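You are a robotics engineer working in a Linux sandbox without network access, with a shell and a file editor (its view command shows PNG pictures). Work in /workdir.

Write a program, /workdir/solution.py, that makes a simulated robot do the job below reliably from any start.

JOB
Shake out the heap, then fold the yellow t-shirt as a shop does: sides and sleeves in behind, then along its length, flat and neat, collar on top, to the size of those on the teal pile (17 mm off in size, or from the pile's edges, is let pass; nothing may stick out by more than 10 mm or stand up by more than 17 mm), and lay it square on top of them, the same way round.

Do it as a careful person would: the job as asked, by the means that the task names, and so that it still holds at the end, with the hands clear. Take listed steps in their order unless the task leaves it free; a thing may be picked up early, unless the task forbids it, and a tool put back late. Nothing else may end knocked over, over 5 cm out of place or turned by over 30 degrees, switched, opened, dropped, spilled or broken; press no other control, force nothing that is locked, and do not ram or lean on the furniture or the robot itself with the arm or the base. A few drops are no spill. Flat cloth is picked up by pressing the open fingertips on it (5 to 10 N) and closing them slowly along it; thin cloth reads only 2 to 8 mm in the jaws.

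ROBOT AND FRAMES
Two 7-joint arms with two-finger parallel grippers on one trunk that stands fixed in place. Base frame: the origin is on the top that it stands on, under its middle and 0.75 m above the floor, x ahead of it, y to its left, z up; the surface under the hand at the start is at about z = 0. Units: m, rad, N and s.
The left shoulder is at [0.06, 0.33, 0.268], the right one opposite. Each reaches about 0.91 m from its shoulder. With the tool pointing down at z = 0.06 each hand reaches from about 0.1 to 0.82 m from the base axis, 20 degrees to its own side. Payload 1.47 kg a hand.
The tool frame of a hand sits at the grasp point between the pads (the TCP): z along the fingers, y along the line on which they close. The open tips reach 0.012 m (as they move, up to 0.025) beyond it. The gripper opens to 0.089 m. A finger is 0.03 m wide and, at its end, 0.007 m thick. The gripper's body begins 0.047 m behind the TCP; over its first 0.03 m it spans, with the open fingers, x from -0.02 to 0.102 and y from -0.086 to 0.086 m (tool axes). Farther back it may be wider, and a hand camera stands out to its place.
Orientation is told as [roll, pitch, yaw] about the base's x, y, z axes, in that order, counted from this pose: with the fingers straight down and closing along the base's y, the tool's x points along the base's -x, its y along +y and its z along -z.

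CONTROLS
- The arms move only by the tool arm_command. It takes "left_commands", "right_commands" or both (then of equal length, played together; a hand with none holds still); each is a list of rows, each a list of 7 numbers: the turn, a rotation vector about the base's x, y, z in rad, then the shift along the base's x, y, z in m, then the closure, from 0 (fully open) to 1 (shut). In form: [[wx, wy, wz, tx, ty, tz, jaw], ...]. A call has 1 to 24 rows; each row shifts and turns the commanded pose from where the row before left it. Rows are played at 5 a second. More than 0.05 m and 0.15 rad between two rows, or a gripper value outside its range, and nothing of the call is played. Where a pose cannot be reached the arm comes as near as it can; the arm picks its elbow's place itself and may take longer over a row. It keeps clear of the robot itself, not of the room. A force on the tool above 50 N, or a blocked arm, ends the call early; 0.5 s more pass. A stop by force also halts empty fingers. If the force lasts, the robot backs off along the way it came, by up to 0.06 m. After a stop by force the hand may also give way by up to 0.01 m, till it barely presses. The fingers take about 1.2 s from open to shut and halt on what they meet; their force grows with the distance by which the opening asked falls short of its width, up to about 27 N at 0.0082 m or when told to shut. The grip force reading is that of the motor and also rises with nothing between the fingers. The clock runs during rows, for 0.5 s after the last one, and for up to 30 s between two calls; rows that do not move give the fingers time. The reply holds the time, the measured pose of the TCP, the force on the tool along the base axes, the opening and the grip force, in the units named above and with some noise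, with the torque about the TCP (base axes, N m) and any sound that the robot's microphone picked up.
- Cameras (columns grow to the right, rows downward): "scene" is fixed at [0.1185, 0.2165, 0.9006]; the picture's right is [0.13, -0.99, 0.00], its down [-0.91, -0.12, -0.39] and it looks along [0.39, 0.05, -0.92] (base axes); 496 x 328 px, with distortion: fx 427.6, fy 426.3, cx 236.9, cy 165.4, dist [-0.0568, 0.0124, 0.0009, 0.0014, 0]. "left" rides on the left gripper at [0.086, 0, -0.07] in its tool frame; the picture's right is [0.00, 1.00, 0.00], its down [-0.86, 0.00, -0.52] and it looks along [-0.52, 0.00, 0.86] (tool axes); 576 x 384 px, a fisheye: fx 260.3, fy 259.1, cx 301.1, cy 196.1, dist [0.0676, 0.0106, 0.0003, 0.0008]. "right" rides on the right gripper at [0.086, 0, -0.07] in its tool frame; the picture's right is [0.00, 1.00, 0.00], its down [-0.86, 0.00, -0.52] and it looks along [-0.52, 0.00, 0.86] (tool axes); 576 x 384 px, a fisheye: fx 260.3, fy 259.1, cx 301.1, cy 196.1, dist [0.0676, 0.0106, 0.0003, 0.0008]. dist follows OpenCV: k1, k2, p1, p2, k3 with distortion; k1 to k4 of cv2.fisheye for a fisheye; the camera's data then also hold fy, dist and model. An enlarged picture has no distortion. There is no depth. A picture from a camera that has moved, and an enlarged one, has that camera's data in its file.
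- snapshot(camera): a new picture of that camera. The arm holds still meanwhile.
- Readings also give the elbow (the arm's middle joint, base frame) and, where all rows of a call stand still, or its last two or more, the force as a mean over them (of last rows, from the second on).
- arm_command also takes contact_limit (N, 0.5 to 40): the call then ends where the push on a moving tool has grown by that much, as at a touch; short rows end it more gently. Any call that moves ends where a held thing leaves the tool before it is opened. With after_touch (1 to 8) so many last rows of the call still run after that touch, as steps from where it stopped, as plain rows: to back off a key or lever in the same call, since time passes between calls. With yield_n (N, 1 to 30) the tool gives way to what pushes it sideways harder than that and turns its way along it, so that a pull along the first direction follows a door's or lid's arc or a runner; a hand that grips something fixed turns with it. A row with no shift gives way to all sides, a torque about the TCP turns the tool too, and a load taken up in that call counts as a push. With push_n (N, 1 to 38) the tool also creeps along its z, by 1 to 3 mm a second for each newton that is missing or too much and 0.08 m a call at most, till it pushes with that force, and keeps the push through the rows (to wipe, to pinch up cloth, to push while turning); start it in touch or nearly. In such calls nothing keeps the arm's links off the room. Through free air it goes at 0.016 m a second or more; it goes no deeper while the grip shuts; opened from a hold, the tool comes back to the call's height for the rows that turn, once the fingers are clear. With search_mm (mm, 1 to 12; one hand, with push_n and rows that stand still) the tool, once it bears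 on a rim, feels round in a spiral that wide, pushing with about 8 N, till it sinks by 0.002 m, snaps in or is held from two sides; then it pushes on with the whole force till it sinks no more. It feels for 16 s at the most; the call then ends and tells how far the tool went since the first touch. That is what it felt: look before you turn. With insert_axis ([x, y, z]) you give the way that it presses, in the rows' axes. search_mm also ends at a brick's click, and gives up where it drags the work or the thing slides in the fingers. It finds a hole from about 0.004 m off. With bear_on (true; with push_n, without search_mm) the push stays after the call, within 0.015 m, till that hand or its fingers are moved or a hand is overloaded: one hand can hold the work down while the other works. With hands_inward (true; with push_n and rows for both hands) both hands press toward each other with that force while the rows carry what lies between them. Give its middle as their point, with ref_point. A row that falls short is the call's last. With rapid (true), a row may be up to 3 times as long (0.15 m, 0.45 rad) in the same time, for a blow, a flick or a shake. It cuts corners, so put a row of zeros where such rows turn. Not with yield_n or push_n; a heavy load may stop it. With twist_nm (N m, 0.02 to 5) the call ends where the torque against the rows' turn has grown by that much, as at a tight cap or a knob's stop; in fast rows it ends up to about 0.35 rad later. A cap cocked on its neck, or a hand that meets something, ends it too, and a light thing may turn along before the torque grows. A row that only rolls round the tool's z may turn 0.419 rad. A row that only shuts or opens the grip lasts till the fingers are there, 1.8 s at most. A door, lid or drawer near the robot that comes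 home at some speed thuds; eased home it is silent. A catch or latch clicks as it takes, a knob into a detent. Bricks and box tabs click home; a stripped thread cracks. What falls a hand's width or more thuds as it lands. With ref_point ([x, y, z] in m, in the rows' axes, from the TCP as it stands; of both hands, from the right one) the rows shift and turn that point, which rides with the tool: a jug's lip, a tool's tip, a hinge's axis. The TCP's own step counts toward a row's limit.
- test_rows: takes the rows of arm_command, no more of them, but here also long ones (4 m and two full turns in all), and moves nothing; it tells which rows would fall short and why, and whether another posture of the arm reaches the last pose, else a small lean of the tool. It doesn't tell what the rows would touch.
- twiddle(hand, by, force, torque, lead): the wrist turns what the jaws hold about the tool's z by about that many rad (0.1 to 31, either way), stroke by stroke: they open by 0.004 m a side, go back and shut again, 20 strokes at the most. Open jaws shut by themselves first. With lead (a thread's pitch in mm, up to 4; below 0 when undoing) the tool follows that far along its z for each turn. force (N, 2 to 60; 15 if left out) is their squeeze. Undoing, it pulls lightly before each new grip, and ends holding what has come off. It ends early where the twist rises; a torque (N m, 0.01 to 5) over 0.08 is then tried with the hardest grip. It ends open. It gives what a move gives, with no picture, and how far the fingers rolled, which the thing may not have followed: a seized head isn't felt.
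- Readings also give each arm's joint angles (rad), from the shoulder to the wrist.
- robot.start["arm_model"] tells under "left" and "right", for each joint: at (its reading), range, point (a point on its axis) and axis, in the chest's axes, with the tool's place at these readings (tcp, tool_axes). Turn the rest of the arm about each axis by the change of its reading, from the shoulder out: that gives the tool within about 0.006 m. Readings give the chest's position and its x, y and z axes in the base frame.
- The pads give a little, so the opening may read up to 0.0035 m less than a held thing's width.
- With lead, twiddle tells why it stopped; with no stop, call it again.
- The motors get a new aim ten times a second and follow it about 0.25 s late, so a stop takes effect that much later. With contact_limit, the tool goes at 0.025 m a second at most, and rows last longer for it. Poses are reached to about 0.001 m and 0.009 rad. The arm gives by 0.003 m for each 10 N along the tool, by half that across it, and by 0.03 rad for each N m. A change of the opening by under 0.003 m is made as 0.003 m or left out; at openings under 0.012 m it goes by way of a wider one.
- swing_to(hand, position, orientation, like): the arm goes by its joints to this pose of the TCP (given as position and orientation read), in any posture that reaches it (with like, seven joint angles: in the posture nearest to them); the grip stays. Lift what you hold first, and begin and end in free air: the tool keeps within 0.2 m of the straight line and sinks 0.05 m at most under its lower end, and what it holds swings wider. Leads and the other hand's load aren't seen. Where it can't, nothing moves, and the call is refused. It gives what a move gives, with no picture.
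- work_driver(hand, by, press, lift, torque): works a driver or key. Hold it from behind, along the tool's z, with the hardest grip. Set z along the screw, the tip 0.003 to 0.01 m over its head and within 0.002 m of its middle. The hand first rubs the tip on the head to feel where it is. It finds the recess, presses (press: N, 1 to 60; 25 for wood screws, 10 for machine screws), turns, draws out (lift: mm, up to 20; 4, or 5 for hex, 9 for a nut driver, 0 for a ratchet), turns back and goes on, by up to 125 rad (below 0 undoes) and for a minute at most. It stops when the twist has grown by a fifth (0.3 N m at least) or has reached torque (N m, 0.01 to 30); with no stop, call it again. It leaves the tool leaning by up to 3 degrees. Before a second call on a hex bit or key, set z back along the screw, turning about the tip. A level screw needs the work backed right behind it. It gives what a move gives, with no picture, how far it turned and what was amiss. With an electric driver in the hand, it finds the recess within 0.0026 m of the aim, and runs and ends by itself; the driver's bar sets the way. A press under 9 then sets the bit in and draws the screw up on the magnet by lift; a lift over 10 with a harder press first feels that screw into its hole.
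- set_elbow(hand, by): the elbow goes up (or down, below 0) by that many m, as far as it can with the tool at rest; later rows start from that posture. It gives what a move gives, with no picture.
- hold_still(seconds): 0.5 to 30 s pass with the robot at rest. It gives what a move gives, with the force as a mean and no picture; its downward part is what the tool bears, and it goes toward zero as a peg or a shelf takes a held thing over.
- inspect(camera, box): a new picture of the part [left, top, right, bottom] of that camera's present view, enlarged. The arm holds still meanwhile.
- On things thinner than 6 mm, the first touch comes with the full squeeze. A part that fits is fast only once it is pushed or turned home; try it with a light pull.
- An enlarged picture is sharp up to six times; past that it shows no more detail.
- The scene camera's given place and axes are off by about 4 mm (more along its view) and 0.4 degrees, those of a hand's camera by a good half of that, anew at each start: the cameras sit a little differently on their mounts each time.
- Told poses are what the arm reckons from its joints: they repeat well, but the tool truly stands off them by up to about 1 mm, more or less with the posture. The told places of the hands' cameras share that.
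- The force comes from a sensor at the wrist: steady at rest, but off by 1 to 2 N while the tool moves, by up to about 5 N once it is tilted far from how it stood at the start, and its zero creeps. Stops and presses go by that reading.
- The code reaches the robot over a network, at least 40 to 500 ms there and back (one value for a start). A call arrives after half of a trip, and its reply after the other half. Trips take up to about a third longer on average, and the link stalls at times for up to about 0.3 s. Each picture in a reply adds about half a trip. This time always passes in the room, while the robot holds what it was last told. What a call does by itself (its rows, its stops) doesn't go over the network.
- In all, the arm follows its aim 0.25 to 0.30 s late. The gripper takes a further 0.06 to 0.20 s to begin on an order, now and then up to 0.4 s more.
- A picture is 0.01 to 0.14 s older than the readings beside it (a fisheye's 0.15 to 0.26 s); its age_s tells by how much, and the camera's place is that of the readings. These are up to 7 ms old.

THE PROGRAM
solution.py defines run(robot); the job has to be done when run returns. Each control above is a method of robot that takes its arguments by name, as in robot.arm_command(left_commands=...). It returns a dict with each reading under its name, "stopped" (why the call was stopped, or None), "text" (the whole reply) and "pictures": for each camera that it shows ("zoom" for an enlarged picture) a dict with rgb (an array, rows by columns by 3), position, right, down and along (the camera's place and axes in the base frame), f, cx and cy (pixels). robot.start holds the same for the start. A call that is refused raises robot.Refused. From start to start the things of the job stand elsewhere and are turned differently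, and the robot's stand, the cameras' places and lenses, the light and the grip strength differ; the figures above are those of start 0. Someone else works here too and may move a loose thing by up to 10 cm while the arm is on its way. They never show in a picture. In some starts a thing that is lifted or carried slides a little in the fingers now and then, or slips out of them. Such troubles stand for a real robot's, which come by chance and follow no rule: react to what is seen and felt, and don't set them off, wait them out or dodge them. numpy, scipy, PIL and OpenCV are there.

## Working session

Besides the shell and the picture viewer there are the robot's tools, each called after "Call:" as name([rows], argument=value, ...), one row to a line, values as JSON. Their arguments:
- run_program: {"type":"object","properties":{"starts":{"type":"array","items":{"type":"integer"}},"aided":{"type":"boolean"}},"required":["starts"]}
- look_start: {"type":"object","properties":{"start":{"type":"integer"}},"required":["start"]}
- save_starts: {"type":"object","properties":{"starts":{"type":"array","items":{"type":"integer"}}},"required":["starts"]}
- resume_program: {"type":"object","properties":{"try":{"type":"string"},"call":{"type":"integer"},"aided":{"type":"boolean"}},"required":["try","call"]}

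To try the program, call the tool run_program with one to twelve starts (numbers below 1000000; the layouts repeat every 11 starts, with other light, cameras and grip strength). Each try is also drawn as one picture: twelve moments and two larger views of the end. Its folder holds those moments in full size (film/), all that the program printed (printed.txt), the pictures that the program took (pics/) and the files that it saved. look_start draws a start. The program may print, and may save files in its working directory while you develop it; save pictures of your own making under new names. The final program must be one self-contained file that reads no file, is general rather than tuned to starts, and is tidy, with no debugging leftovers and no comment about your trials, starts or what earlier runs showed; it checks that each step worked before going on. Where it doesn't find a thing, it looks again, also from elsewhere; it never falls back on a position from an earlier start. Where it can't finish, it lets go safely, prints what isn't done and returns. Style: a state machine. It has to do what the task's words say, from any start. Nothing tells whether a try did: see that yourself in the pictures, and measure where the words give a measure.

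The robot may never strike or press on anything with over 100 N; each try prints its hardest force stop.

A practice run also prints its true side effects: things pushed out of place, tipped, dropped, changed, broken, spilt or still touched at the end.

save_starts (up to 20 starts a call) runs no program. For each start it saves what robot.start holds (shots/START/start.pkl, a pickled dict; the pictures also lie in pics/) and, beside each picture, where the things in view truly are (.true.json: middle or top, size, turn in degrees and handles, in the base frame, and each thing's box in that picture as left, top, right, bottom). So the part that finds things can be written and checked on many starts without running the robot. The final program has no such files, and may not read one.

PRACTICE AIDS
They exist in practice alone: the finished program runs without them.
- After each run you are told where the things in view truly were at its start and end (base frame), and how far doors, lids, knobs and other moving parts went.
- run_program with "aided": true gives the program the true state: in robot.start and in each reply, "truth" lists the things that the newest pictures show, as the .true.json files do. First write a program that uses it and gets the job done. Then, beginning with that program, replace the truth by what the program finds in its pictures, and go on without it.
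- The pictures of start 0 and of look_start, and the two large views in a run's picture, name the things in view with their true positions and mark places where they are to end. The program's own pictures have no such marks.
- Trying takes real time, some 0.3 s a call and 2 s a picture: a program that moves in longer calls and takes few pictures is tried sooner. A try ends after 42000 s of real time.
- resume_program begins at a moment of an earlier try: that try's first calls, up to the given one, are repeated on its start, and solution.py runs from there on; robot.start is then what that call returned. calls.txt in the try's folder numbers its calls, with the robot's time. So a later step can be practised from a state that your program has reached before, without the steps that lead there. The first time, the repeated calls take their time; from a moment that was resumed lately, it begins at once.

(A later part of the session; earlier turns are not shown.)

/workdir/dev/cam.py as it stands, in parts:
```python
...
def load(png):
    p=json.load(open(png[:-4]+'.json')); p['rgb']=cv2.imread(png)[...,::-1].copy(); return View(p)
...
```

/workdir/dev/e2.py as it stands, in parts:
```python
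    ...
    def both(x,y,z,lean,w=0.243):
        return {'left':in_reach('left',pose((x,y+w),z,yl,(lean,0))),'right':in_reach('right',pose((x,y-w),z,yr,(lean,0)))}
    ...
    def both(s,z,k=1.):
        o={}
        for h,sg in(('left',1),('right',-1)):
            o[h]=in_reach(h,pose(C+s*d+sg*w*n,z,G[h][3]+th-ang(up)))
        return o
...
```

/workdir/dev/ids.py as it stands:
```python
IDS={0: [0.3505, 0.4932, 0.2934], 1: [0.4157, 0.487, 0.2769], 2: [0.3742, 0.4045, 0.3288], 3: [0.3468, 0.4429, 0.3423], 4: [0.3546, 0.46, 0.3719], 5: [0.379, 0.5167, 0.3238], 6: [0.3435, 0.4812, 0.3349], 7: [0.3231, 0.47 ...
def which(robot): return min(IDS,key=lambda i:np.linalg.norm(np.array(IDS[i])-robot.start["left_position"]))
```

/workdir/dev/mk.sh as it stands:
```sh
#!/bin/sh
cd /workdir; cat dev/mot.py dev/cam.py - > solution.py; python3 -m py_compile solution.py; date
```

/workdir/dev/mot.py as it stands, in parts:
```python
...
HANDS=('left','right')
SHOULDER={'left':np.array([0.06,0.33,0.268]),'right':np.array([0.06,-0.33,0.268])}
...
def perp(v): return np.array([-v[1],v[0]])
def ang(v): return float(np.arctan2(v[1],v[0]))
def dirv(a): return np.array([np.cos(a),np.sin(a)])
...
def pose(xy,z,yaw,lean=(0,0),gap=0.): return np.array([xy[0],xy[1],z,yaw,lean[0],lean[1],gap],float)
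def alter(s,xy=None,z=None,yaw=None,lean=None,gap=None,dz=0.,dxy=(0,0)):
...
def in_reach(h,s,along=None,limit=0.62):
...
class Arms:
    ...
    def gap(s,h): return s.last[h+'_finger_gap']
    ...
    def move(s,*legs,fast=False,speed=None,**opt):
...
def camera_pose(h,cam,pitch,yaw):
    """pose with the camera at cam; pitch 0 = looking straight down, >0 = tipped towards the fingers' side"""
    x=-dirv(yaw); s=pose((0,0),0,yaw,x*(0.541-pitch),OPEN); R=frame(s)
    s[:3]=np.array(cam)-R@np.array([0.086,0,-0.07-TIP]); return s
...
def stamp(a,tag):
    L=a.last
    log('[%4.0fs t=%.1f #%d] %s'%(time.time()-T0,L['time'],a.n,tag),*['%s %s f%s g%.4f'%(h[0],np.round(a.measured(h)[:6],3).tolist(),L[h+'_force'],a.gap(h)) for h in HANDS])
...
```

```bash
cd /workdir; cat dev/mot.py; cat dev/cam.py
```

```text
import time, pickle
import numpy as np, cv2
from scipy.spatial.transform import Rotation
HANDS=('left','right')
SHOULDER={'left':np.array([0.06,0.33,0.268]),'right':np.array([0.06,-0.33,0.268])}
DOWN=np.diag([-1.,1.,-1.]); TIP=0.025; OPEN=0.089
def unit(v): v=np.asarray(v,float); return v/(np.linalg.norm(v)+1e-12)
def perp(v): return np.array([-v[1],v[0]])
def ang(v): return float(np.arctan2(v[1],v[0]))
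def dirv(a): return np.array([np.cos(a),np.sin(a)])
def frame(s): return Rotation.from_rotvec([s[5],-s[4],0]).as_matrix()@Rotation.from_rotvec([0,0,s[3]]).as_matrix()@DOWN
def pose(xy,z,yaw,lean=(0,0),gap=0.): return np.array([xy[0],xy[1],z,yaw,lean[0],lean[1],gap],float)
def alter(s,xy=None,z=None,yaw=None,lean=None,gap=None,dz=0.,dxy=(0,0)):
    s=s.copy()
    if xy is not None: s[:2]=xy
    if z is not None: s[2]=z
    if yaw is not None: s[3]=yaw
    if lean is not None: s[4:6]=lean
    if gap is not None: s[6]=gap
    s[2]+=dz; s[:2]+=dxy
    return s
def azimuth(h,xy): return ang(np.asarray(xy)[:2]-SHOULDER[h][:2])
def wrap_yaw(h,xy,yaw,about=-np.pi,period=2*np.pi):
    c=azimuth(h,xy)+about
    return c+(yaw-c+period/2)%period-period/2
def stretch(h,s):
    z=frame(s)[:,2]; t=s[:3]-0.272*z-SHOULDER[h]; a=t@z
    return float(np.hypot(a,np.linalg.norm(t-a*z)-0.076))
def in_reach(h,s,along=None,limit=0.62):
    d=unit(s[:2]-SHOULDER[h][:2])
    if along is not None: d=unit(along)*np.sign(d@along)
    best=s
    for a in np.arange(0,1.2,0.04):
        c=alter(s,lean=s[4:6]+a*d)
        if stretch(h,c)<stretch(h,best): best=c
        if stretch(h,c)<=limit: return c
    return best
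def tip_rise(gap):
    return 0.055-np.sqrt(0.055**2-(gap/2-0.009)**2)
class Arms:
    def __init__(s,robot):
        s.robot=robot; s.last=robot.start; s.at={}; s.n=0
        for h in HANDS:
            s.at[h]=s.measured(h); g=s.last[h+'_finger_gap']; s.at[h][6]=g if g>0.015 else 0.
    def measured(s,h):
        R=Rotation.from_euler('xyz',s.last[h+'_orientation']).as_matrix()@DOWN; z=R[:,2]
        tip=np.array(s.last[h+'_position'])+TIP*z
        m=pose(tip,tip[2],0,unit(z[:2])*np.arccos(np.clip(-z[2],-1,1)))
        x=frame(m).T@R[:,0]; yaw=-ang(x)
        if h in s.at: m[3]=s.at[h][3]+(yaw-s.at[h][3]+np.pi)%(2*np.pi)-np.pi; m[6]=s.at[h][6]
        else: m[3]=wrap_yaw(h,tip,yaw,s.last[h+'_joint angles'][6]*(1 if h=='left' else -1)-np.pi)
        return m
    def gap(s,h): return s.last[h+'_finger_gap']
    def force(s,h): return np.array(s.last[h+'_force'])
    def track(s,legs,speed=0.045,turn=0.135):
        """legs: dicts hand->pose, optional 'n' (least rows)"""
        at=dict(s.at); out=[]
        for leg in legs:
            n=leg.get('n',1)
            for h in HANDS:
                if h in leg:
                    d=leg[h]-at[h]; a=np.hypot(d[3],np.linalg.norm(d[4:6]))
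                    a=max(a,abs(d[3])+0.5*np.linalg.norm(d[4:6]))
                    n=max(n,int(np.ceil((np.linalg.norm(d[:3])+TIP*np.linalg.norm(d[4:6]))/speed)),int(np.ceil(a/turn)))
            out+=[{h:at[h]+(leg.get(h,at[h])-at[h])*(i+1)/n for h in HANDS} for i in range(n)]
            at=out[-1]
        return out
    def move(s,*legs,fast=False,speed=None,**opt):
        tr=s.track(legs,speed or (0.11 if fast else 0.045),0.33 if fast else 0.135)
        hands=[h for h in HANDS if any(h in l for l in legs)]
        if fast: opt['rapid']=True
        for i in range(0,len(tr),24):
            cmd={}
            for h in hands:
                seq=[s.at[h]]+[t[h] for t in tr[i:i+24]]; R=[frame(v) for v in seq]; P=[v[:3]-TIP*r[:,2] for v,r in zip(seq,R)]
                cmd[h+'_commands']=[[*map(float,Rotation.from_matrix(R[k+1]@R[k].T).as_rotvec()),*map(float,P[k+1]-P[k]),float(np.clip(1-seq[k+1][6]/OPEN,0,1))] for k in range(len(seq)-1)]
                s.at[h]=seq[-1]
            s.last=s.robot.arm_command(**cmd,**opt); st=s.last['stopped']; s.n+=1
            for h in hands:
                m=s.measured(h)
                if st or np.linalg.norm((m-s.at[h])[:3])>0.012 or np.abs((m-s.at[h])[3:6]).max()>0.08:
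                    if not st: print('OFF',s.n,h,np.round(m-s.at[h],3))
                    s.at[h]=m
            if st: print('STOP',s.n,st[:90]); return False
        return True
def camera_pose(h,cam,pitch,yaw):
    """pose with the camera at cam; pitch 0 = looking straight down, >0 = tipped towards the fingers' side"""
    x=-dirv(yaw); s=pose((0,0),0,yaw,x*(0.541-pitch),OPEN); R=frame(s)
    s[:3]=np.array(cam)-R@np.array([0.086,0,-0.07-TIP]); return s
T0=time.time()
LOG=open('log.txt','a',buffering=1)
def log(*x): print(*x,file=LOG)
def stamp(a,tag):
    L=a.last
    log('[%4.0fs t=%.1f #%d] %s'%(time.time()-T0,L['time'],a.n,tag),*['%s %s f%s g%.4f'%(h[0],np.round(a.measured(h)[:6],3).tolist(),L[h+'_force'],a.gap(h)) for h in HANDS])
def truth(r,tag=''):
    for t in r.get('truth',[]):
        if t['name'].startswith('yellow'):
            log('  TRUTH',tag,t['own_corners'],'neck',t['neck'],'top',t['top_z'],'open',t['lies_open']); return t
def shot(a,c,tag=''):
    r=a.robot.snapshot(camera=c); a.n+=1; t=truth(r,tag+' '+c); return r['pictures'][c],t

def pinch(a,pts,hover=0.025):
    lo={h:alter(s,z=s[2]-tip_rise(s[6])) for h,s in pts.items()}
    legs=[{h:alter(s,gap=s[6]*f,z=s[2]-tip_rise(s[6]*min(1,f+0.2)),yaw=s[3]+0.01*(i%2==0)) for h,s in pts.items()} for i,f in enumerate([1,0.8,0.6,0.4,0.2,0,0,0])]
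    a.move({h:alter(s,dz=hover) for h,s in pts.items()},{**lo,'n':2},*legs); stamp(a,'pinched')
def release(a,hands,back=0.05,gap=0.025):
    at={h:a.at[h] for h in hands}; z={h:frame(at[h])[:,2] for h in hands}
    legs=[{h:alter(at[h],gap=gap,yaw=at[h][3]+0.01*(i%2==0)) for h in hands} for i in range(4)]
    a.move(*legs,{**{h:alter(at[h],gap=gap,dxy=-back*z[h][:2],dz=-back*z[h][2]+0.01) for h in hands},'n':3}); stamp(a,'released')
import numpy as np, cv2, json, pickle
class View:
    def __init__(s,p):
        s.rgb=np.asarray(p['rgb']); s.c=np.array(p['position'],float)
        A=np.array([p['right'],p['down'],p['along']],float); U,_,Vt=np.linalg.svd(A); s.A=U@Vt
        s.f=np.array([p['f'],p.get('fy',p['f'])],float); s.pp=np.array([p['cx'],p['cy']],float)
        s.k=np.array(p.get('dist',np.zeros(5)),float); s.fish=p.get('model')=='fisheye'
    def project(s,P):
        q=(np.asarray(P,float)-s.c)@s.A.T
        if s.fish:
            r=np.hypot(q[...,0],q[...,1])+1e-12; t=np.arctan2(r,q[...,2]); t2=t*t
            d=t*(1+t2*(s.k[0]+t2*(s.k[1]+t2*(s.k[2]+t2*s.k[3]))))
            return q[...,:2]*(d/r)[...,None]*s.f+s.pp
        z=np.maximum(q[...,2],1e-3); x=q[...,0]/z; y=q[...,1]/z; r2=np.minimum(x*x+y*y,2.)
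        k1,k2,p1,p2,k3=s.k; g=1+r2*(k1+r2*(k2+r2*k3))
        return np.stack([x*g+2*p1*x*y+p2*(r2+2*x*x),y*g+p1*(r2+2*y*y)+2*p2*x*y],-1)*s.f+s.pp
    def rays(s,uv):
        m=(np.asarray(uv,float)-s.pp)/s.f
        if s.fish:
            d=np.hypot(m[...,0],m[...,1])+1e-12; t=d.copy()
            for _ in range(12):
                t2=t*t; t=d/(1+t2*(s.k[0]+t2*(s.k[1]+t2*(s.k[2]+t2*s.k[3]))))
            q=np.concatenate([m*(np.sin(t)/d)[...,None],np.cos(t)[...,None]],-1)
        else:
            k1,k2,p1,p2,k3=s.k; x,y=m[...,0].copy(),m[...,1].copy()
            for _ in range(10):
                r2=x*x+y*y; g=1+r2*(k1+r2*(k2+r2*k3))
                x,y=(m[...,0]-2*p1*x*y-p2*(r2+2*x*x))/g,(m[...,1]-p1*(r2+2*y*y)-2*p2*x*y)/g
            q=np.stack([x,y,np.ones_like(x)],-1); q/=np.linalg.norm(q,axis=-1,keepdims=True)
        return q@s.A
    def on_plane(s,uv,z=0.,axis=2):
        d=s.rays(uv); return s.c+d*((z-s.c[axis])/d[...,axis])[...,None]
    def ortho(s,x0,x1,y0,y1,res=0.002,z=0.):
        X,Y=np.meshgrid(np.arange(x1,x0,-res),np.arange(y1,y0,-res),indexing='ij')
        uv=s.project(np.stack([X,Y,np.full_like(X,z)],-1)).astype(np.float32)
        return cv2.remap(s.rgb,uv[...,0],uv[...,1],cv2.INTER_CUBIC)
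def load(png):
    p=json.load(open(png[:-4]+'.json')); p['rgb']=cv2.imread(png)[...,::-1].copy(); return View(p)
def grid(im,x1,y1,res,step=0.1):
    im=im.copy()
    for x in np.arange(-1,1.5,step):
        r=int(round((x1-x)/res))
        if 0<=r<im.shape[0]: im[r,::4]=(255,0,0); cv2.putText(im,'%.2f'%x,(0,r-2),0,0.4,(255,0,0),1)
    for y in np.arange(-1.5,1.5,step):
        c=int(round((y1-y)/res))
        if 0<=c<im.shape[1]: im[::4,c]=(255,0,0); cv2.putText(im,'%.2f'%y,(c+2,12),0,0.4,(255,0,0),1)
    return im
def save(f,rgb): cv2.imwrite(f,np.ascontiguousarray(rgb[...,::-1]))
```

```bash
cd /workdir; cat dev/e2.py; cat dev/mock.py; cat dev/kin.py
```

```text
def zoom(a,c,box):
    r=a.robot.inspect(camera=c,box=box); a.n+=1; return r['pictures']['zoom']
def look(a,tag,xy=(0.46,-0.33)):
    L=a.at['left']; legs=[]
    up={h:alter(a.at[h],z=max(a.at[h][2],0.12)) for h in HANDS}
    a.move(up,{'left':pose((0.40,0.22),0.2,L[3],gap=0.04),'right':camera_pose('right',(xy[0]-0.05,xy[1],0.46),-0.25,-np.pi)},fast=True,speed=0.09); stamp(a,'look '+tag)
    return shot(a,'right',tag)[1]
def first(a,robot):
    t=truth(robot.start,'start')
    c2,c3=np.array(t['own_corners'][2][:2]),np.array(t['own_corners'][3][:2]); u=unit(c3-c2); v=perp(u); c=np.array(t['centre'][:2])
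    a.move({h:alter(a.at[h],z=0.24,dxy=(-0.02,0)) for h in HANDS},{'left':camera_pose('left',(c[0]-0.03,c[1],0.40),-0.25,-np.pi),'right':camera_pose('right',(0.33,-0.02,0.40),0.1,-np.pi+0.4)},fast=True)
    shot(a,'left'); shot(a,'right')
    far=c3+0.016*u+0.002*v
    L=pose(far,0.0005,wrap_yaw('left',far,ang(-u)),gap=0.042)
    near=c2-0.002*u+0.003*v; d=dirv(ang(u)+0.25); al=perp(d)
    R=pose(near,0.001,wrap_yaw('right',near,ang(d)-np.pi/2,-4.2,np.pi),0.4*al*np.sign(al[1]),gap=0.05); R=in_reach('right',R,al)
    a.move({'left':alter(L,z=0.17),'right':alter(R,z=0.17)},fast=True,speed=0.08); stamp(a,'above')
    shot(a,'left'); shot(a,'right')
    pinch(a,{'left':L,'right':R})
    turn=np.pi/2-ang(u); yl=L[3]+turn; yr=min(R[3]+turn,-0.6)
    def both(x,y,z,lean,w=0.243):
        return {'left':in_reach('left',pose((x,y+w),z,yl,(lean,0))),'right':in_reach('right',pose((x,y-w),z,yr,(lean,0)))}
    a.move({'left':alter(L,z=0.1,gap=0,dxy=0.02*u),'right':alter(R,z=0.1,gap=0,dxy=-0.02*u)},
           {'left':pose((0.42,0.3),0.22,(L[3]+yl)/2),'right':pose((0.30,0.0),0.22,(R[3]+yr)/2,(0,0.3))},
           both(0.33,0,0.36,0.2,0.21),both(0.33,-0.04,0.42,0.2)); stamp(a,'high')
    a.move(both(0.22,-0.29,0.34,0.1),both(0.28,-0.29,0.29,0.15),both(0.44,-0.29,0.12,0.2),both(0.56,-0.29,0.025,0.2),both(0.58,-0.29,0.012,0.2)); stamp(a,'laid')
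    release(a,HANDS)
def second(a,t,kind):
    h0,h1=[np.array(c[:2]) for c in t['own_corners'][:2]]; m=unit(h0-h1); up=-perp(m)
    P={'left':(h0,m),'right':(h1,-m)}; G={}
    for h,(c,o) in P.items():
        if kind==0: xy=c+0.008*up-0.018*o; G[h]=pose(xy,0.0005,ang(up)-1.5*np.pi,gap=0.042)
        else: xy=c+0.016*up-0.008*o; G[h]=pose(xy,0.0005,ang(up)-np.pi,gap=0.042)
    a.move({h:alter(G[h],z=0.1) for h in HANDS},fast=True,speed=0.09); shot(a,'left'); shot(a,'right')
    pinch(a,G); w=np.linalg.norm((G['left']-G['right'])[:2])/2-(0.003 if kind==0 else 0.012)
    th=0.26; d=dirv(th); n=perp(d); C=np.array([0.25,-0.385])
    def both(s,z,k=1.):
        o={}
        for h,sg in(('left',1),('right',-1)):
            o[h]=in_reach(h,pose(C+s*d+sg*w*n,z,G[h][3]+th-ang(up)))
        return o
    a.move({h:alter(G[h],z=0.05,gap=0) for h in HANDS},both(0.08,0.25),both(0.03,0.43),{**both(0.0,0.46),'n':3}); stamp(a,'hem high'); shot(a,'right','hang')
    a.move(both(-0.01,0.43),both(0.05,0.385),both(0.20,0.24),both(0.36,0.07),both(0.405,0.02),both(0.42,0.008)); stamp(a,'laid2')
    release(a,HANDS)
def fold(a,grips,H,up,m,half=0.098):
    """grips: hand -> (xy, material lateral, material along)"""
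    G={}
    for h,(xy,lat,al) in grips.items():
        G[h]=pose(xy,0.0005,wrap_yaw(h,xy,ang(up),-np.pi,np.pi),gap=0.036)
        if h=='right' and np.linalg.norm(xy-SHOULDER[h][:2])>0.6: G[h]=in_reach(h,G[h],up)
    a.move({h:alter(G[h],z=0.1) for h in G},fast=True,speed=0.09); pinch(a,G)
    legs=[]
    for f in np.linspace(0,1,9)[1:]:
        leg={}
        for h,(xy,lat,al) in grips.items():
            r=lat-half; end=H+al*up+(half-r)*m; k=(1-np.cos(np.pi*f))/2
            leg[h]=in_reach(h,pose(xy+(end-xy)*k,0.75*r*np.sin(np.pi*f)+0.014*f,G[h][3],G[h][4:6]+(0.6 if h=='right' else 0.3)*f*m))
        legs.append(leg)
    a.move(*legs); stamp(a,'folded'); release(a,list(G),0.04)
def run(robot):
    a=Arms(robot); idx=[0,1,2,3,4,5,7,8,9,10,11,12].index(which(robot)); kind=idx%2; var=idx//2; log('variant',kind,var)
    first(a,robot); t=look(a,'S1',(0.45,-0.29))
    if hasattr(robot,'shelf'): t={'own_corners':[[0.305,-0.155,0],[0.32,-0.465,0]]}
    second(a,t,kind); t=look(a,'S2'); zoom(a,'right',[110,10,490,330])
    if hasattr(robot,'shelf'): t=T2={'own_corners':[[0.62,-0.12,0],[0.70,-0.43,0],[0.44,-0.58,0],[0.32,-0.12,0]],'neck':[0.25,-0.385,0]}
    h0,h1=[np.array(c[:2]) for c in t['own_corners'][:2]]; H=(h0+h1)/2; left=unit(h0-h1); up=perp(left)
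    for m,ih,it in((left,0,3),(-left,1,2)):
        def grip(k):
            c=np.array(t['own_corners'][it if k=='s' else ih][:2])
            if k=='s': return c+0.002*m,0.215,0.295
            if k=='h': return c+0.018*up-0.002*m,0.138,0.018
            al={'m':0.15,'l':0.07}[k]; return H+al*up+0.156*m,0.138,al
        order=[['s','h'],['h','s'],['m','s'],['s','h'],['s','l'],['h','s']][var]
        if var in(3,5) and ih==0: order=['b']
        for k in order:
            fold(a,{'left':grip('s'),'right':grip('h')} if k=='b' else {'right':grip(k)},H,up,m)
            t=look(a,'F%d%s'%(ih,k))
            if hasattr(robot,'shelf'): t=T2
    zoom(a,'right',[110,10,490,330])
"""kinematic stand-in for the robot: checks row limits, reach, joint limits, shelf, wall, table, arm-arm distance"""
import sys,pickle,json,numpy as np
sys.path.insert(0,'/workdir/dev')
from kin import Kin
from scipy.spatial.transform import Rotation as Rot
R0=np.diag([-1.,1.,-1.])
def segd(a,b,c,d):
    t=np.linspace(0,1,9)[:,None]; P=a+(b-a)*t; Q=c+(d-c)*t
    return np.linalg.norm(P[:,None]-Q[None],axis=2).min()
class Refused(Exception): pass
class Mock:
    Refused=Refused
    def __init__(s,n,verbose=True):
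        d=pickle.load(open(f'/workdir/shots/{n}/start.pkl','rb')); s.start=d; s.n=n; s.verbose=verbose
        s.things=json.load(open(f'/workdir/shots/{n}/pics/000_left.true.json'))['things']; d['truth']=s.things
        s.K={h:Kin(d['arm_model'][h],np.array([0,0,0.268])) for h in('left','right')}
        s.q={h:s.K[h].q0.copy() for h in s.K}; s.cmd={h:list(s.K[h].fk(s.q[h])[:2]) for h in s.K}; s.gap={h:0.0888 for h in s.K}
        s.t=0; s.calls=0; s.shelf=0.45 if n%11==6 else 0.50; s.wall=s.shelf+0.24; s.warn=[]
    def caps(s,h):
        p,R,P,A=s.K[h].fk(s.q[h]); x,y,z=R.T; T=p-0.247*z; g=s.gap[h]/2
        return {'upper':(P[1],P[3],0.055),'fore':(P[3],P[4],0.05),'wrist':(P[4],T,0.045),'axis':(T,p-0.08*z,0.045),'palm':(p-0.065*z-0.06*y,p-0.065*z+0.06*y,0.025),
          'cam':(p-0.075*z+0.03*x,p-0.075*z+0.086*x,0.02),'f1':(p+0.01*z+(g+.004)*y,p-0.05*z+(g+.015)*y,0.011),'f2':(p+0.01*z-(g+.004)*y,p-0.05*z-(g+.015)*y,0.011),'base':(P[1],P[1]*[1,1,0]+[0,0,0.07],0.06)}
    def check(s,note):
        C={h:s.caps(h) for h in s.K}
        for h in C:
            for k,(a,b,r) in C[h].items():
                P=a+(b-a)*np.linspace(0,1,7)[:,None]
                d=np.hypot(np.maximum(s.shelf-P[:,0],0),np.maximum(np.maximum(0.575-P[:,2],P[:,2]-0.66),0)).min()-r
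                note(h+' '+k+' shelf',d,0.015); note(h+' '+k+' wall',s.wall-P[:,0].max()-r,0.01)
                if k[0]!='f' and k!='base' or k=='fore': note(h+' '+k+' table',P[:,2].min()-r,0.012)
                if k not in('base','upper'): note(h+' '+k+' mast',segd(a,b,np.array([-0.01,0,0]),np.array([-0.01,0,0.3]))-r-0.05,0.01)
                if k in('axis','palm','cam','f1','f2','wrist'): note(h+' '+k+' ownbase',segd(a,b,*C[h]['base'][:2])-r-0.06,0.015)
        for k,(a,b,r) in C['left'].items():
            for k2,(c,d,r2) in C['right'].items():
                if np.linalg.norm(a+b-c-d)/2<0.5: note('arms '+k+'/'+k2,segd(a,b,c,d)-r-r2,0.015)
    def reply(s,pics=None):
        r={'stopped':None,'text':'','time':s.t,'pictures':pics or {},'truth':s.things}
        for h in s.K:
            p,R,P,A=s.K[h].fk(s.q[h])
            r.update({h+'_position':p.tolist(),h+'_orientation':Rot.from_matrix(R@R0.T).as_euler('xyz').tolist(),h+'_force':[0,0,0],h+'_finger_gap':max(s.gap[h],0.006),h+'_joint angles':s.q[h].tolist(),h+'_elbow':P[3].tolist(),h+'_grasp_force':0})
        return r
    def row_done(s): pass
    def arm_command(s,left_commands=None,right_commands=None,rapid=False,**k):
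        s.calls+=1; C={h:c for h,c in(('left',left_commands),('right',right_commands)) if c is not None}; n=len(list(C.values())[0]); m=3 if rapid else 1
        assert 1<=n<=24; W={}
        def note(k,v,lim):
            if v<lim and v<W.get(k,9): W[k]=v
        for i in range(n):
            still=True; dj=0
            for h,c in C.items():
                r=np.array(c[i]); assert np.linalg.norm(r[:3])<=0.15*m and np.linalg.norm(r[3:6])<=0.05*m and 0<=r[6]<=1,(h,r)
                s.cmd[h]=[s.cmd[h][0]+r[3:6],Rot.from_rotvec(r[:3]).as_matrix()@s.cmd[h][1]]
                g=0.089*(1-r[6]); dj=max(dj,abs(g-s.gap[h])); s.gap[h]=g; still&=np.abs(r[:6]).max()<1e-9
                q,e=s.K[h].ik(*s.cmd[h],s.q[h]); note(h+' jump',-np.abs(q-s.q[h]).max(),-0.6); s.q[h]=q; note(h+' unreachable',-e,-0.002)
                mg=np.minimum(q-s.K[h].lim[:,0],s.K[h].lim[:,1]-q); note(h+' limit j%d'%(mg.argmin()+1),mg.min(),0.06)
            if still and dj>1e-4: note('jaw-only row',0,1)
            s.check(note); s.t+=0.2; s.row_done()
        s.t+=0.7
        if W:
            s.warn.append((s.calls,W))
            if s.verbose: print('   MOCK call',s.calls,{k:round(float(v),3) for k,v in W.items()})
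        return s.reply()
    def snapshot(s,camera): s.calls+=1; s.t+=0.2; return s.reply({camera:s.start['pictures'][camera]})
    def inspect(s,camera,box): s.calls+=1; s.t+=0.2; return s.reply({'zoom':s.start['pictures'][camera]})
    def hold_still(s,seconds): s.calls+=1; s.t+=seconds; return s.reply()
if __name__=='__main__':
    import io,contextlib
    for n in map(int,sys.argv[1:]):
        g={}; exec(open('/workdir/solution.py').read(),g); m=Mock(n); b=io.StringIO()
        try:
            with contextlib.redirect_stdout(b): g['run'](m)
        finally: print('start',n,'t=%.0f'%m.t,'calls',m.calls); print(*[l+'\n' for l in b.getvalue().split('\n') if 'MOCK' in l or 'OFF' in l],end='')
import numpy as np
from scipy.spatial.transform import Rotation as Rot
def axrot(a,t):
    K=np.array([[0,-a[2],a[1]],[a[2],0,-a[0]],[-a[1],a[0],0]])
    return np.eye(3)+np.sin(t)*K+(1-np.cos(t))*K@K
class Kin:
    def __init__(s,model,chest):
        s.q0=np.array(model['at']); s.lim=np.array(model['range']); s.pt=np.array(model['point'])+chest
        s.ax=np.array(model['axis']); s.ax/=np.linalg.norm(s.ax,axis=1,keepdims=True)
        s.tcp=np.array(model['tcp'])+chest; s.R=Rot.from_matrix(np.array(model['tool_axes']).T).as_matrix()
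    def fk(s,q):
        R=np.eye(3); t=np.zeros(3); P=[];A=[]
        for i in range(7):
            P.append(R@s.pt[i]+t); A.append(R@s.ax[i])
            Q=axrot(s.ax[i],q[i]-s.q0[i]); t=t+R@(s.pt[i]-Q@s.pt[i]); R=R@Q
        return R@s.tcp+t,R@s.R,np.array(P),np.array(A)
    def ik(s,p,R,q,iters=60,rest=None):
        q=np.array(q,float)
        for i in range(iters):
            pp,RR,P,A=s.fk(q)
            e=np.r_[p-pp,0.3*Rot.from_matrix(R@RR.T).as_rotvec()]
            if np.linalg.norm(e)<2e-4 and (rest is None or i>15): break
            J=np.vstack([np.cross(A,pp-P).T,0.3*A.T]); Ji=J.T@np.linalg.inv(J@J.T+1e-4*np.eye(6))
            d=Ji@e
            if rest is not None and i<iters-10: d+=(np.eye(7)-Ji@J)@(0.3*rest(q))
            d*=min(1,0.4/(np.abs(d).max()+1e-9))
            q=np.clip(q+d,s.lim[:,0]+0.03,s.lim[:,1]-0.03)
        return q,np.linalg.norm(e)
```

```bash
cd /workdir; ls runs runs/006_start0 runs/006_start0/pics; cat runs/006_start0/log.txt | cut -c1-330; cat dev/e1.py; cat shots/0/pics/000_scene.true.json
```

```text
runs:
002_start1
003_start0
004_start0
005_start0
005_start11
006_start0
006_start1
006_start2
006_start3
006_start4
006_start5
007_start0

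runs/006_start0:
calls.txt
film
film.png
pics
printed.txt
solution.py

runs/006_start0/pics:
000_left.json
000_left.png
000_right.json
000_right.png
000_scene.json
000_scene.png
004_left.json
004_left.png
005_right.json
005_right.png
009_left.json
009_left.png
010_right.json
010_right.png
013_scene.json
013_scene.png
014_left.json
014_left.png
015_right.json
015_right.png
023_scene.json
023_scene.png
024_left.json
024_left.png
026_left.json
026_left.png
031_right.json
031_right.png
032_zoom.json
032_zoom.png
034_scene.json
034_scene.png
def pinch(a,pts,press=0.002):
    """pts: hand -> pose at the cloth (gap open)"""
    lo={h:alter(s,z=s[2]-tip_rise(s[6])) for h,s in pts.items()}
    a.move({h:alter(s,z=0.02) for h,s in pts.items()},{**lo,'n':2}); stamp(a,'pressed')
    legs=[{h:alter(s,gap=s[6]*f,z=s[2]-tip_rise(s[6]*f)+0.0001*i) for h,s in pts.items()} for i,f in enumerate([0.85,0.7,0.55,0.4,0.25,0.1,0,0,0])]
    a.move(*legs); stamp(a,'pinched')
def run(robot):
    a=Arms(robot); t=truth(robot.start,'start')
    c2,c3=np.array(t['own_corners'][2][:2]),np.array(t['own_corners'][3][:2]); u=unit(c3-c2); v=perp(u)
    var=min(range(6),key=lambda i:np.hypot(*(np.array([[0.442,0.291],[0.497,0.276],[0.495,0.302],[0.467,0.27],[0.501,0.291],[0.502,0.26]][i])-t['centre'][:2])))
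    print('variant',var)
    far=c3+[0.016,0.012,0.018,0.012,0.016,0.02][var]*u+0.002*v
    L=pose(far,0.0005,wrap_yaw('left',far,ang(-u)),gap=[0.045,0.045,0.04,0.05,0.035,0.045][var])
    if var%2==0:
        near=c2-0.002*u+0.003*v; d=dirv(ang(u)+0.25)
        R=pose(near,0.001,wrap_yaw('right',near,ang(d)-np.pi/2,-4.2,np.pi),gap=0.05); al=perp(d)
    else:
        near=c2-0.002*u+0.003*v; R=pose(near,0.001,wrap_yaw('right',near,ang(-u),-4.2,np.pi),gap=0.045); al=u
    if var%2==0: R[4:6]=0.4*al*np.sign(al[1])
    R=in_reach('right',R,al)
    a.move({h:alter(a.at[h],z=0.24,dxy=(-0.02,0)) for h in HANDS},{'left':pose((0.36,0.40),0.24,-2.9,gap=0.045),'right':pose((0.36,0.0),0.22,R[3],gap=0.05)},fast=True); stamp(a,'turned')
    if var%2==0:
        a.move({'left':alter(L,z=0.15),'right':alter(R,z=0.15)},fast=True); stamp(a,'above')
        shot(a,'left'); shot(a,'right')
        pinch(a,{'left':L,'right':R})
    else:
        a.move({'right':alter(R,z=0.15)},fast=True); shot(a,'right'); pinch(a,{'right':R})
        R=alter(R,lean=(0,0.5),z=0.012,gap=0)
        a.move({'right':R,'left':alter(L,z=0.15)},fast=True); shot(a,'left'); pinch(a,{'left':L})
    shot(a,'left','pinched'); shot(a,'right','pinched')
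    turn=np.pi/2-ang(u); yl=L[3]+turn; yr=min(R[3]+turn,-0.6)
    a.move({'left':alter(L,z=0.1,gap=0,dxy=0.02*u),'right':alter(R,z=0.1,gap=0,dxy=-0.02*u)},
           {'left':pose((0.42,0.3),0.22,(L[3]+yl)/2),'right':pose((0.30,0.0),0.22,(R[3]+yr)/2,(0,0.3))},
           {'left':pose((0.33,0.2),0.33,yl,(0.15,0)),'right':pose((0.33,-0.2),0.33,yr,(0.15,0))},
           {'left':pose((0.33,0.2),0.47,yl,(0.3,0)),'right':pose((0.33,-0.2),0.47,yr,(0.3,0))}); stamp(a,'high')
    shot(a,'scene','high'); shot(a,'left'); shot(a,'right')
    f0=a.force('right')[1]-a.force('left')[1]
    for i in range(6):
        a.move({'left':alter(a.at['left'],dxy=(0,0.008)),'right':alter(a.at['right'],dxy=(0,-0.008))}); stamp(a,'stretch')
        if a.force('right')[1]-a.force('left')[1]-f0>3: break
    w=a.at['left'][1]-0.003
    def both(x,y,z,lean):
        return {'left':in_reach('left',pose((x,y+w),z,yl,(lean,0))),'right':in_reach('right',pose((x,y-w),z,yr,(lean,0)))}
    shot(a,'scene','taut'); shot(a,'left')
    a.move(*[both(0.33+dx,0,0.47,0.3) for dx in (0.04,0,-0.04,0,0.04,0,-0.04,0)],both(0.24,-0.27,0.45,0.2)); stamp(a,'over'); shot(a,'left','over')
    a.move(both(0.24,-0.27,0.40,0.2),both(0.34,-0.27,0.30,0.2),both(0.50,-0.27,0.12,0.2),both(0.62,-0.27,0.03,0.2),both(0.64,-0.27,0.012,0.2)); stamp(a,'laid')
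    a.move({**{h:alter(a.at[h],gap=0.03,dz=0.001) for h in HANDS},'n':3},{**{h:alter(a.at[h],gap=0.04,dz=0.06) for h in HANDS},'n':3}); stamp(a,'released')
    a.move({'left':pose((0.42,0.2),0.2,yl,gap=OPEN),'right':camera_pose('right',(0.40,-0.27,0.45),-0.25,-np.pi)},fast=True,speed=0.08); stamp(a,'look')
    shot(a,'right','flat'); robot.inspect(camera='right',box=[130,0,470,280]); shot(a,'scene')
{"time_s": 0.0, "things": [{"name": "yellow t-shirt", "centre": [0.442, 0.291, 0.032], "corners": [[0.315, 0.281, 0.008], [0.371, 0.21, 0.002], [0.558, 0.33, 0.003], [0.521, 0.373, 0.004]], "top_z": 0.111, "own_corners": [[0.461, 0.368, 0.001], [0.447, 0.297, 0.001], [0.333, 0.273, 0.001], [0.532, 0.321, 0.001]], "lies_open": 0.21, "neck": [0.396, 0.218, 0.005], "box": [184, 137, 263, 240]}, {"name": "folded teal t-shirt", "centre": [0.214, 0.06, 0.031], "size": [0.189, 0.229, 0.021], "yaw": -91.0, "tilt": 0, "foot_top_z": [0.021, 0.042], "box": [277, 244, 372, 339]}, {"name": "folded teal t-shirt", "centre": [0.218, 0.058, 0.01], "size": [0.189, 0.229, 0.021], "yaw": -91.0, "tilt": 0, "foot_top_z": [-0.002, 0.022], "box": [276, 255, 283, 339]}]}cat: runs/006_start0/log.txt: No such file or directory
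```

View /workdir/runs/006_start0/film.png

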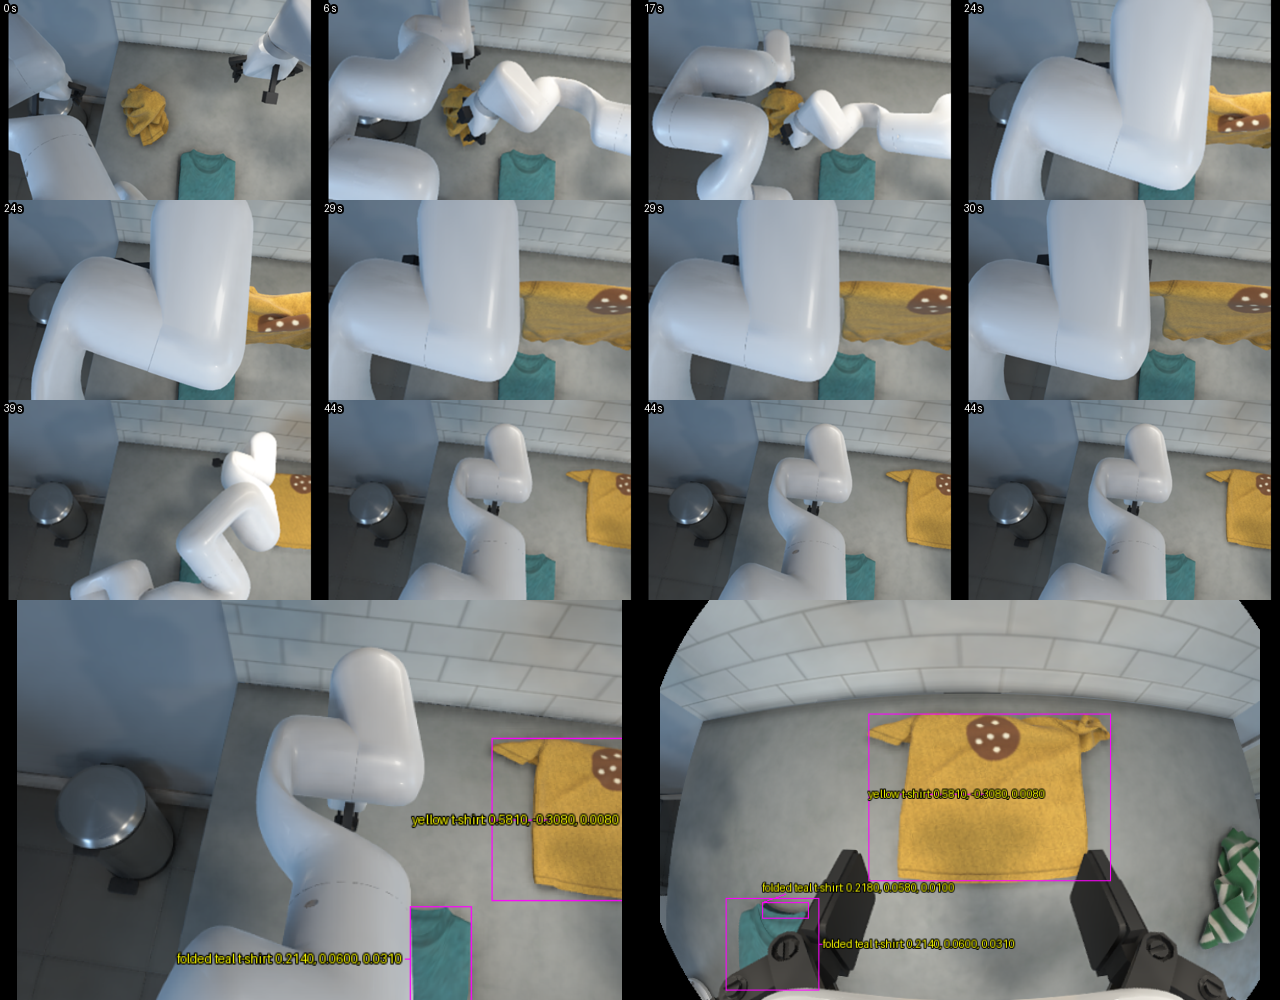

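View /workdir/runs/006_start0/pics/032_zoom.png

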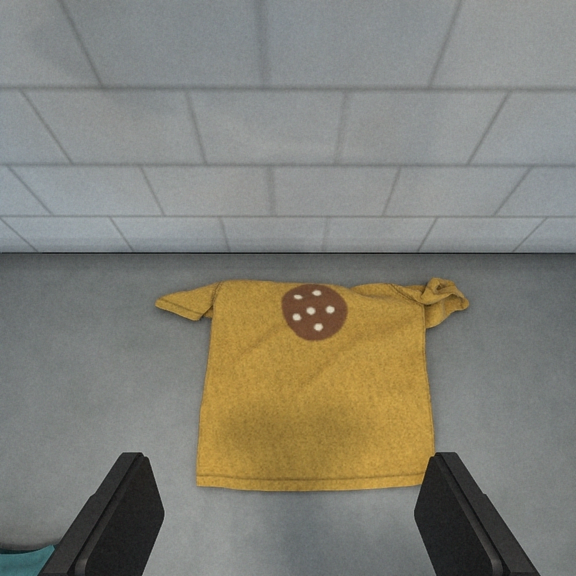

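```bash
cd /workdir; python3 - <<'E'
s=open('dev/e2.py').read()
s=s.replace("fast=True,speed=0.09); stamp(a,'look '+tag)","fast=True,speed=0.06); stamp(a,'look '+tag)")
s=s.replace("camera_pose('right',(xy[0]-0.05,xy[1],0.46),-0.25,-np.pi)","camera_pose('right',(xy[0]-0.02,xy[1],0.44),-0.15,-np.pi)")
s=s.replace("a.move(both(0.22,-0.29,0.34,0.1),both(0.28,-0.29,0.29,0.15),both(0.44,-0.29,0.12,0.2),both(0.56,-0.29,0.025,0.2),both(0.58,-0.29,0.012,0.2))","a.move(both(0.28,-0.29,0.34,0.1),both(0.33,-0.29,0.29,0.15),both(0.48,-0.29,0.12,0.2),both(0.59,-0.29,0.025,0.25),both(0.61,-0.29,0.012,0.3))")
s=s.replace("th=0.26; d=dirv(th); n=perp(d); C=np.array([0.25,-0.385])","th=0.22; d=dirv(th); n=perp(d); C=np.array([0.235,-0.375])")
s=s.replace("o[h]=in_reach(h,pose(C+s*d+sg*w*n,z,G[h][3]+th-ang(up)))","o[h]=in_reach(h,pose(C+s*d+sg*w*n,z,G[h][3]+th-ang(up),(max(0,s-0.2)/0.22*(0.55 if h=='right' else 0.2),0)))")
s=s.replace("if h=='right' and np.linalg.norm(xy-SHOULDER[h][:2])>0.6: G[h]=in_reach(h,G[h],up)","G[h]=in_reach(h,alter(G[h],lean=-up*np.clip((xy[0]-0.58)*7,0,0.65)),up)")
s=s.replace("order=[['s','h'],['h','s'],['m','s'],['s','h'],['s','l'],['h','s']][var]","order=[['s','h'],['h','s'],['m','s'],['a','h'],['s','l'],['u','h']][var]")
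s=s.replace("        if var in(3,5) and ih==0: order=['b']\n","")
s=s.replace("al={'m':0.15,'l':0.07}[k]; return H+al*up+0.156*m,0.138,al","if k=='u': return H+0.365*up+0.178*m,0.165,0.365\n            al={'m':0.15,'l':0.07,'a':0.22}[k]; return H+al*up+0.156*m,0.138,al")
s=s.replace("[[0.305,-0.155,0],[0.32,-0.465,0]]","[[0.335,-0.155,0],[0.35,-0.465,0]]").replace("[[0.62,-0.12,0],[0.70,-0.43,0],[0.44,-0.58,0],[0.32,-0.12,0]]","[[0.615,-0.135,0],[0.68,-0.43,0],[0.42,-0.56,0],[0.32,-0.12,0]]")
open('dev/e2.py','w').write(s)
E
cat dev/ids.py dev/e2.py | dev/mk.sh; python3 dev/mock.py 0 1 5 9 12 | cut -c1-260
```

```text
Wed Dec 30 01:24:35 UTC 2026
start 0 t=89 calls 48
   MOCK call 9 {'right limit j2': 0.03}
    MOCK call 10 {'right limit j2': 0.03}
    MOCK call 16 {'right limit j2': 0.03}
    MOCK call 17 {'right limit j2': 0.037}
start 1 t=87 calls 48
   MOCK call 36 {'right jump': -0.623}
start 5 t=87 calls 48
   MOCK call 8 {'left cam wall': 0.007}
    MOCK call 9 {'right limit j2': 0.03}
    MOCK call 10 {'right limit j2': 0.03}
    MOCK call 13 {'right limit j2': 0.03}
    MOCK call 16 {'right limit j2': 0.03}
    MOCK call 17 {'right limit j2': 0.04}
start 9 t=88 calls 48
   MOCK call 26 {'right jump': -0.78}
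    MOCK call 38 {'right jump': -0.75}
start 12 t=86 calls 48
   MOCK call 26 {'right limit j4': 0.057}
    MOCK call 38 {'right limit j4': 0.034}
    MOCK call 39 {'right limit j4': 0.051}
    MOCK call 46 {'right jump': -0.996, 'right limit j5': 0.03, 'right unreachable': -0.047, 'right limit j1': 0.03}
 OFF 46 right [ 0.    -0.03   0.004 -0.05   0.001 -0.138  0.   ]
```

```bash
cd /workdir; python3 - <<'E'
s=open('dev/mot.py').read()
s=s.replace("""a.gap(h)) for h in HANDS])""","""a.gap(h)) for h in HANDS],'q',np.round(L['left_joint angles'],2).tolist(),np.round(L['right_joint angles'],2).tolist())""")
open('dev/mot.py','w').write(s)
import pickle
d=pickle.load(open('shots/0/start.pkl','rb')); print(d['arm_model']['right']['range'])
E
cat dev/ids.py dev/e2.py | dev/mk.sh; python3 dev/mock.py 2 | cut -c1-260
```

```text
[[-3.05433, 3.05433], [-2.02458, 2.05949], [-3.05433, 3.05433], [-0.05236, 3.15905], [-3.05433, 3.05433], [-1.65806, 3.10669], [-3.05433, 3.05433]]
start 2 t=89 calls 48
   MOCK call 28 {'right jump': -0.777}
    MOCK call 30 {'right limit j3': 0.03}
    MOCK call 31 {'right limit j3': 0.049}
    MOCK call 34 {'right fore mast': -0.031}
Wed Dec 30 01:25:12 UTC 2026
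```

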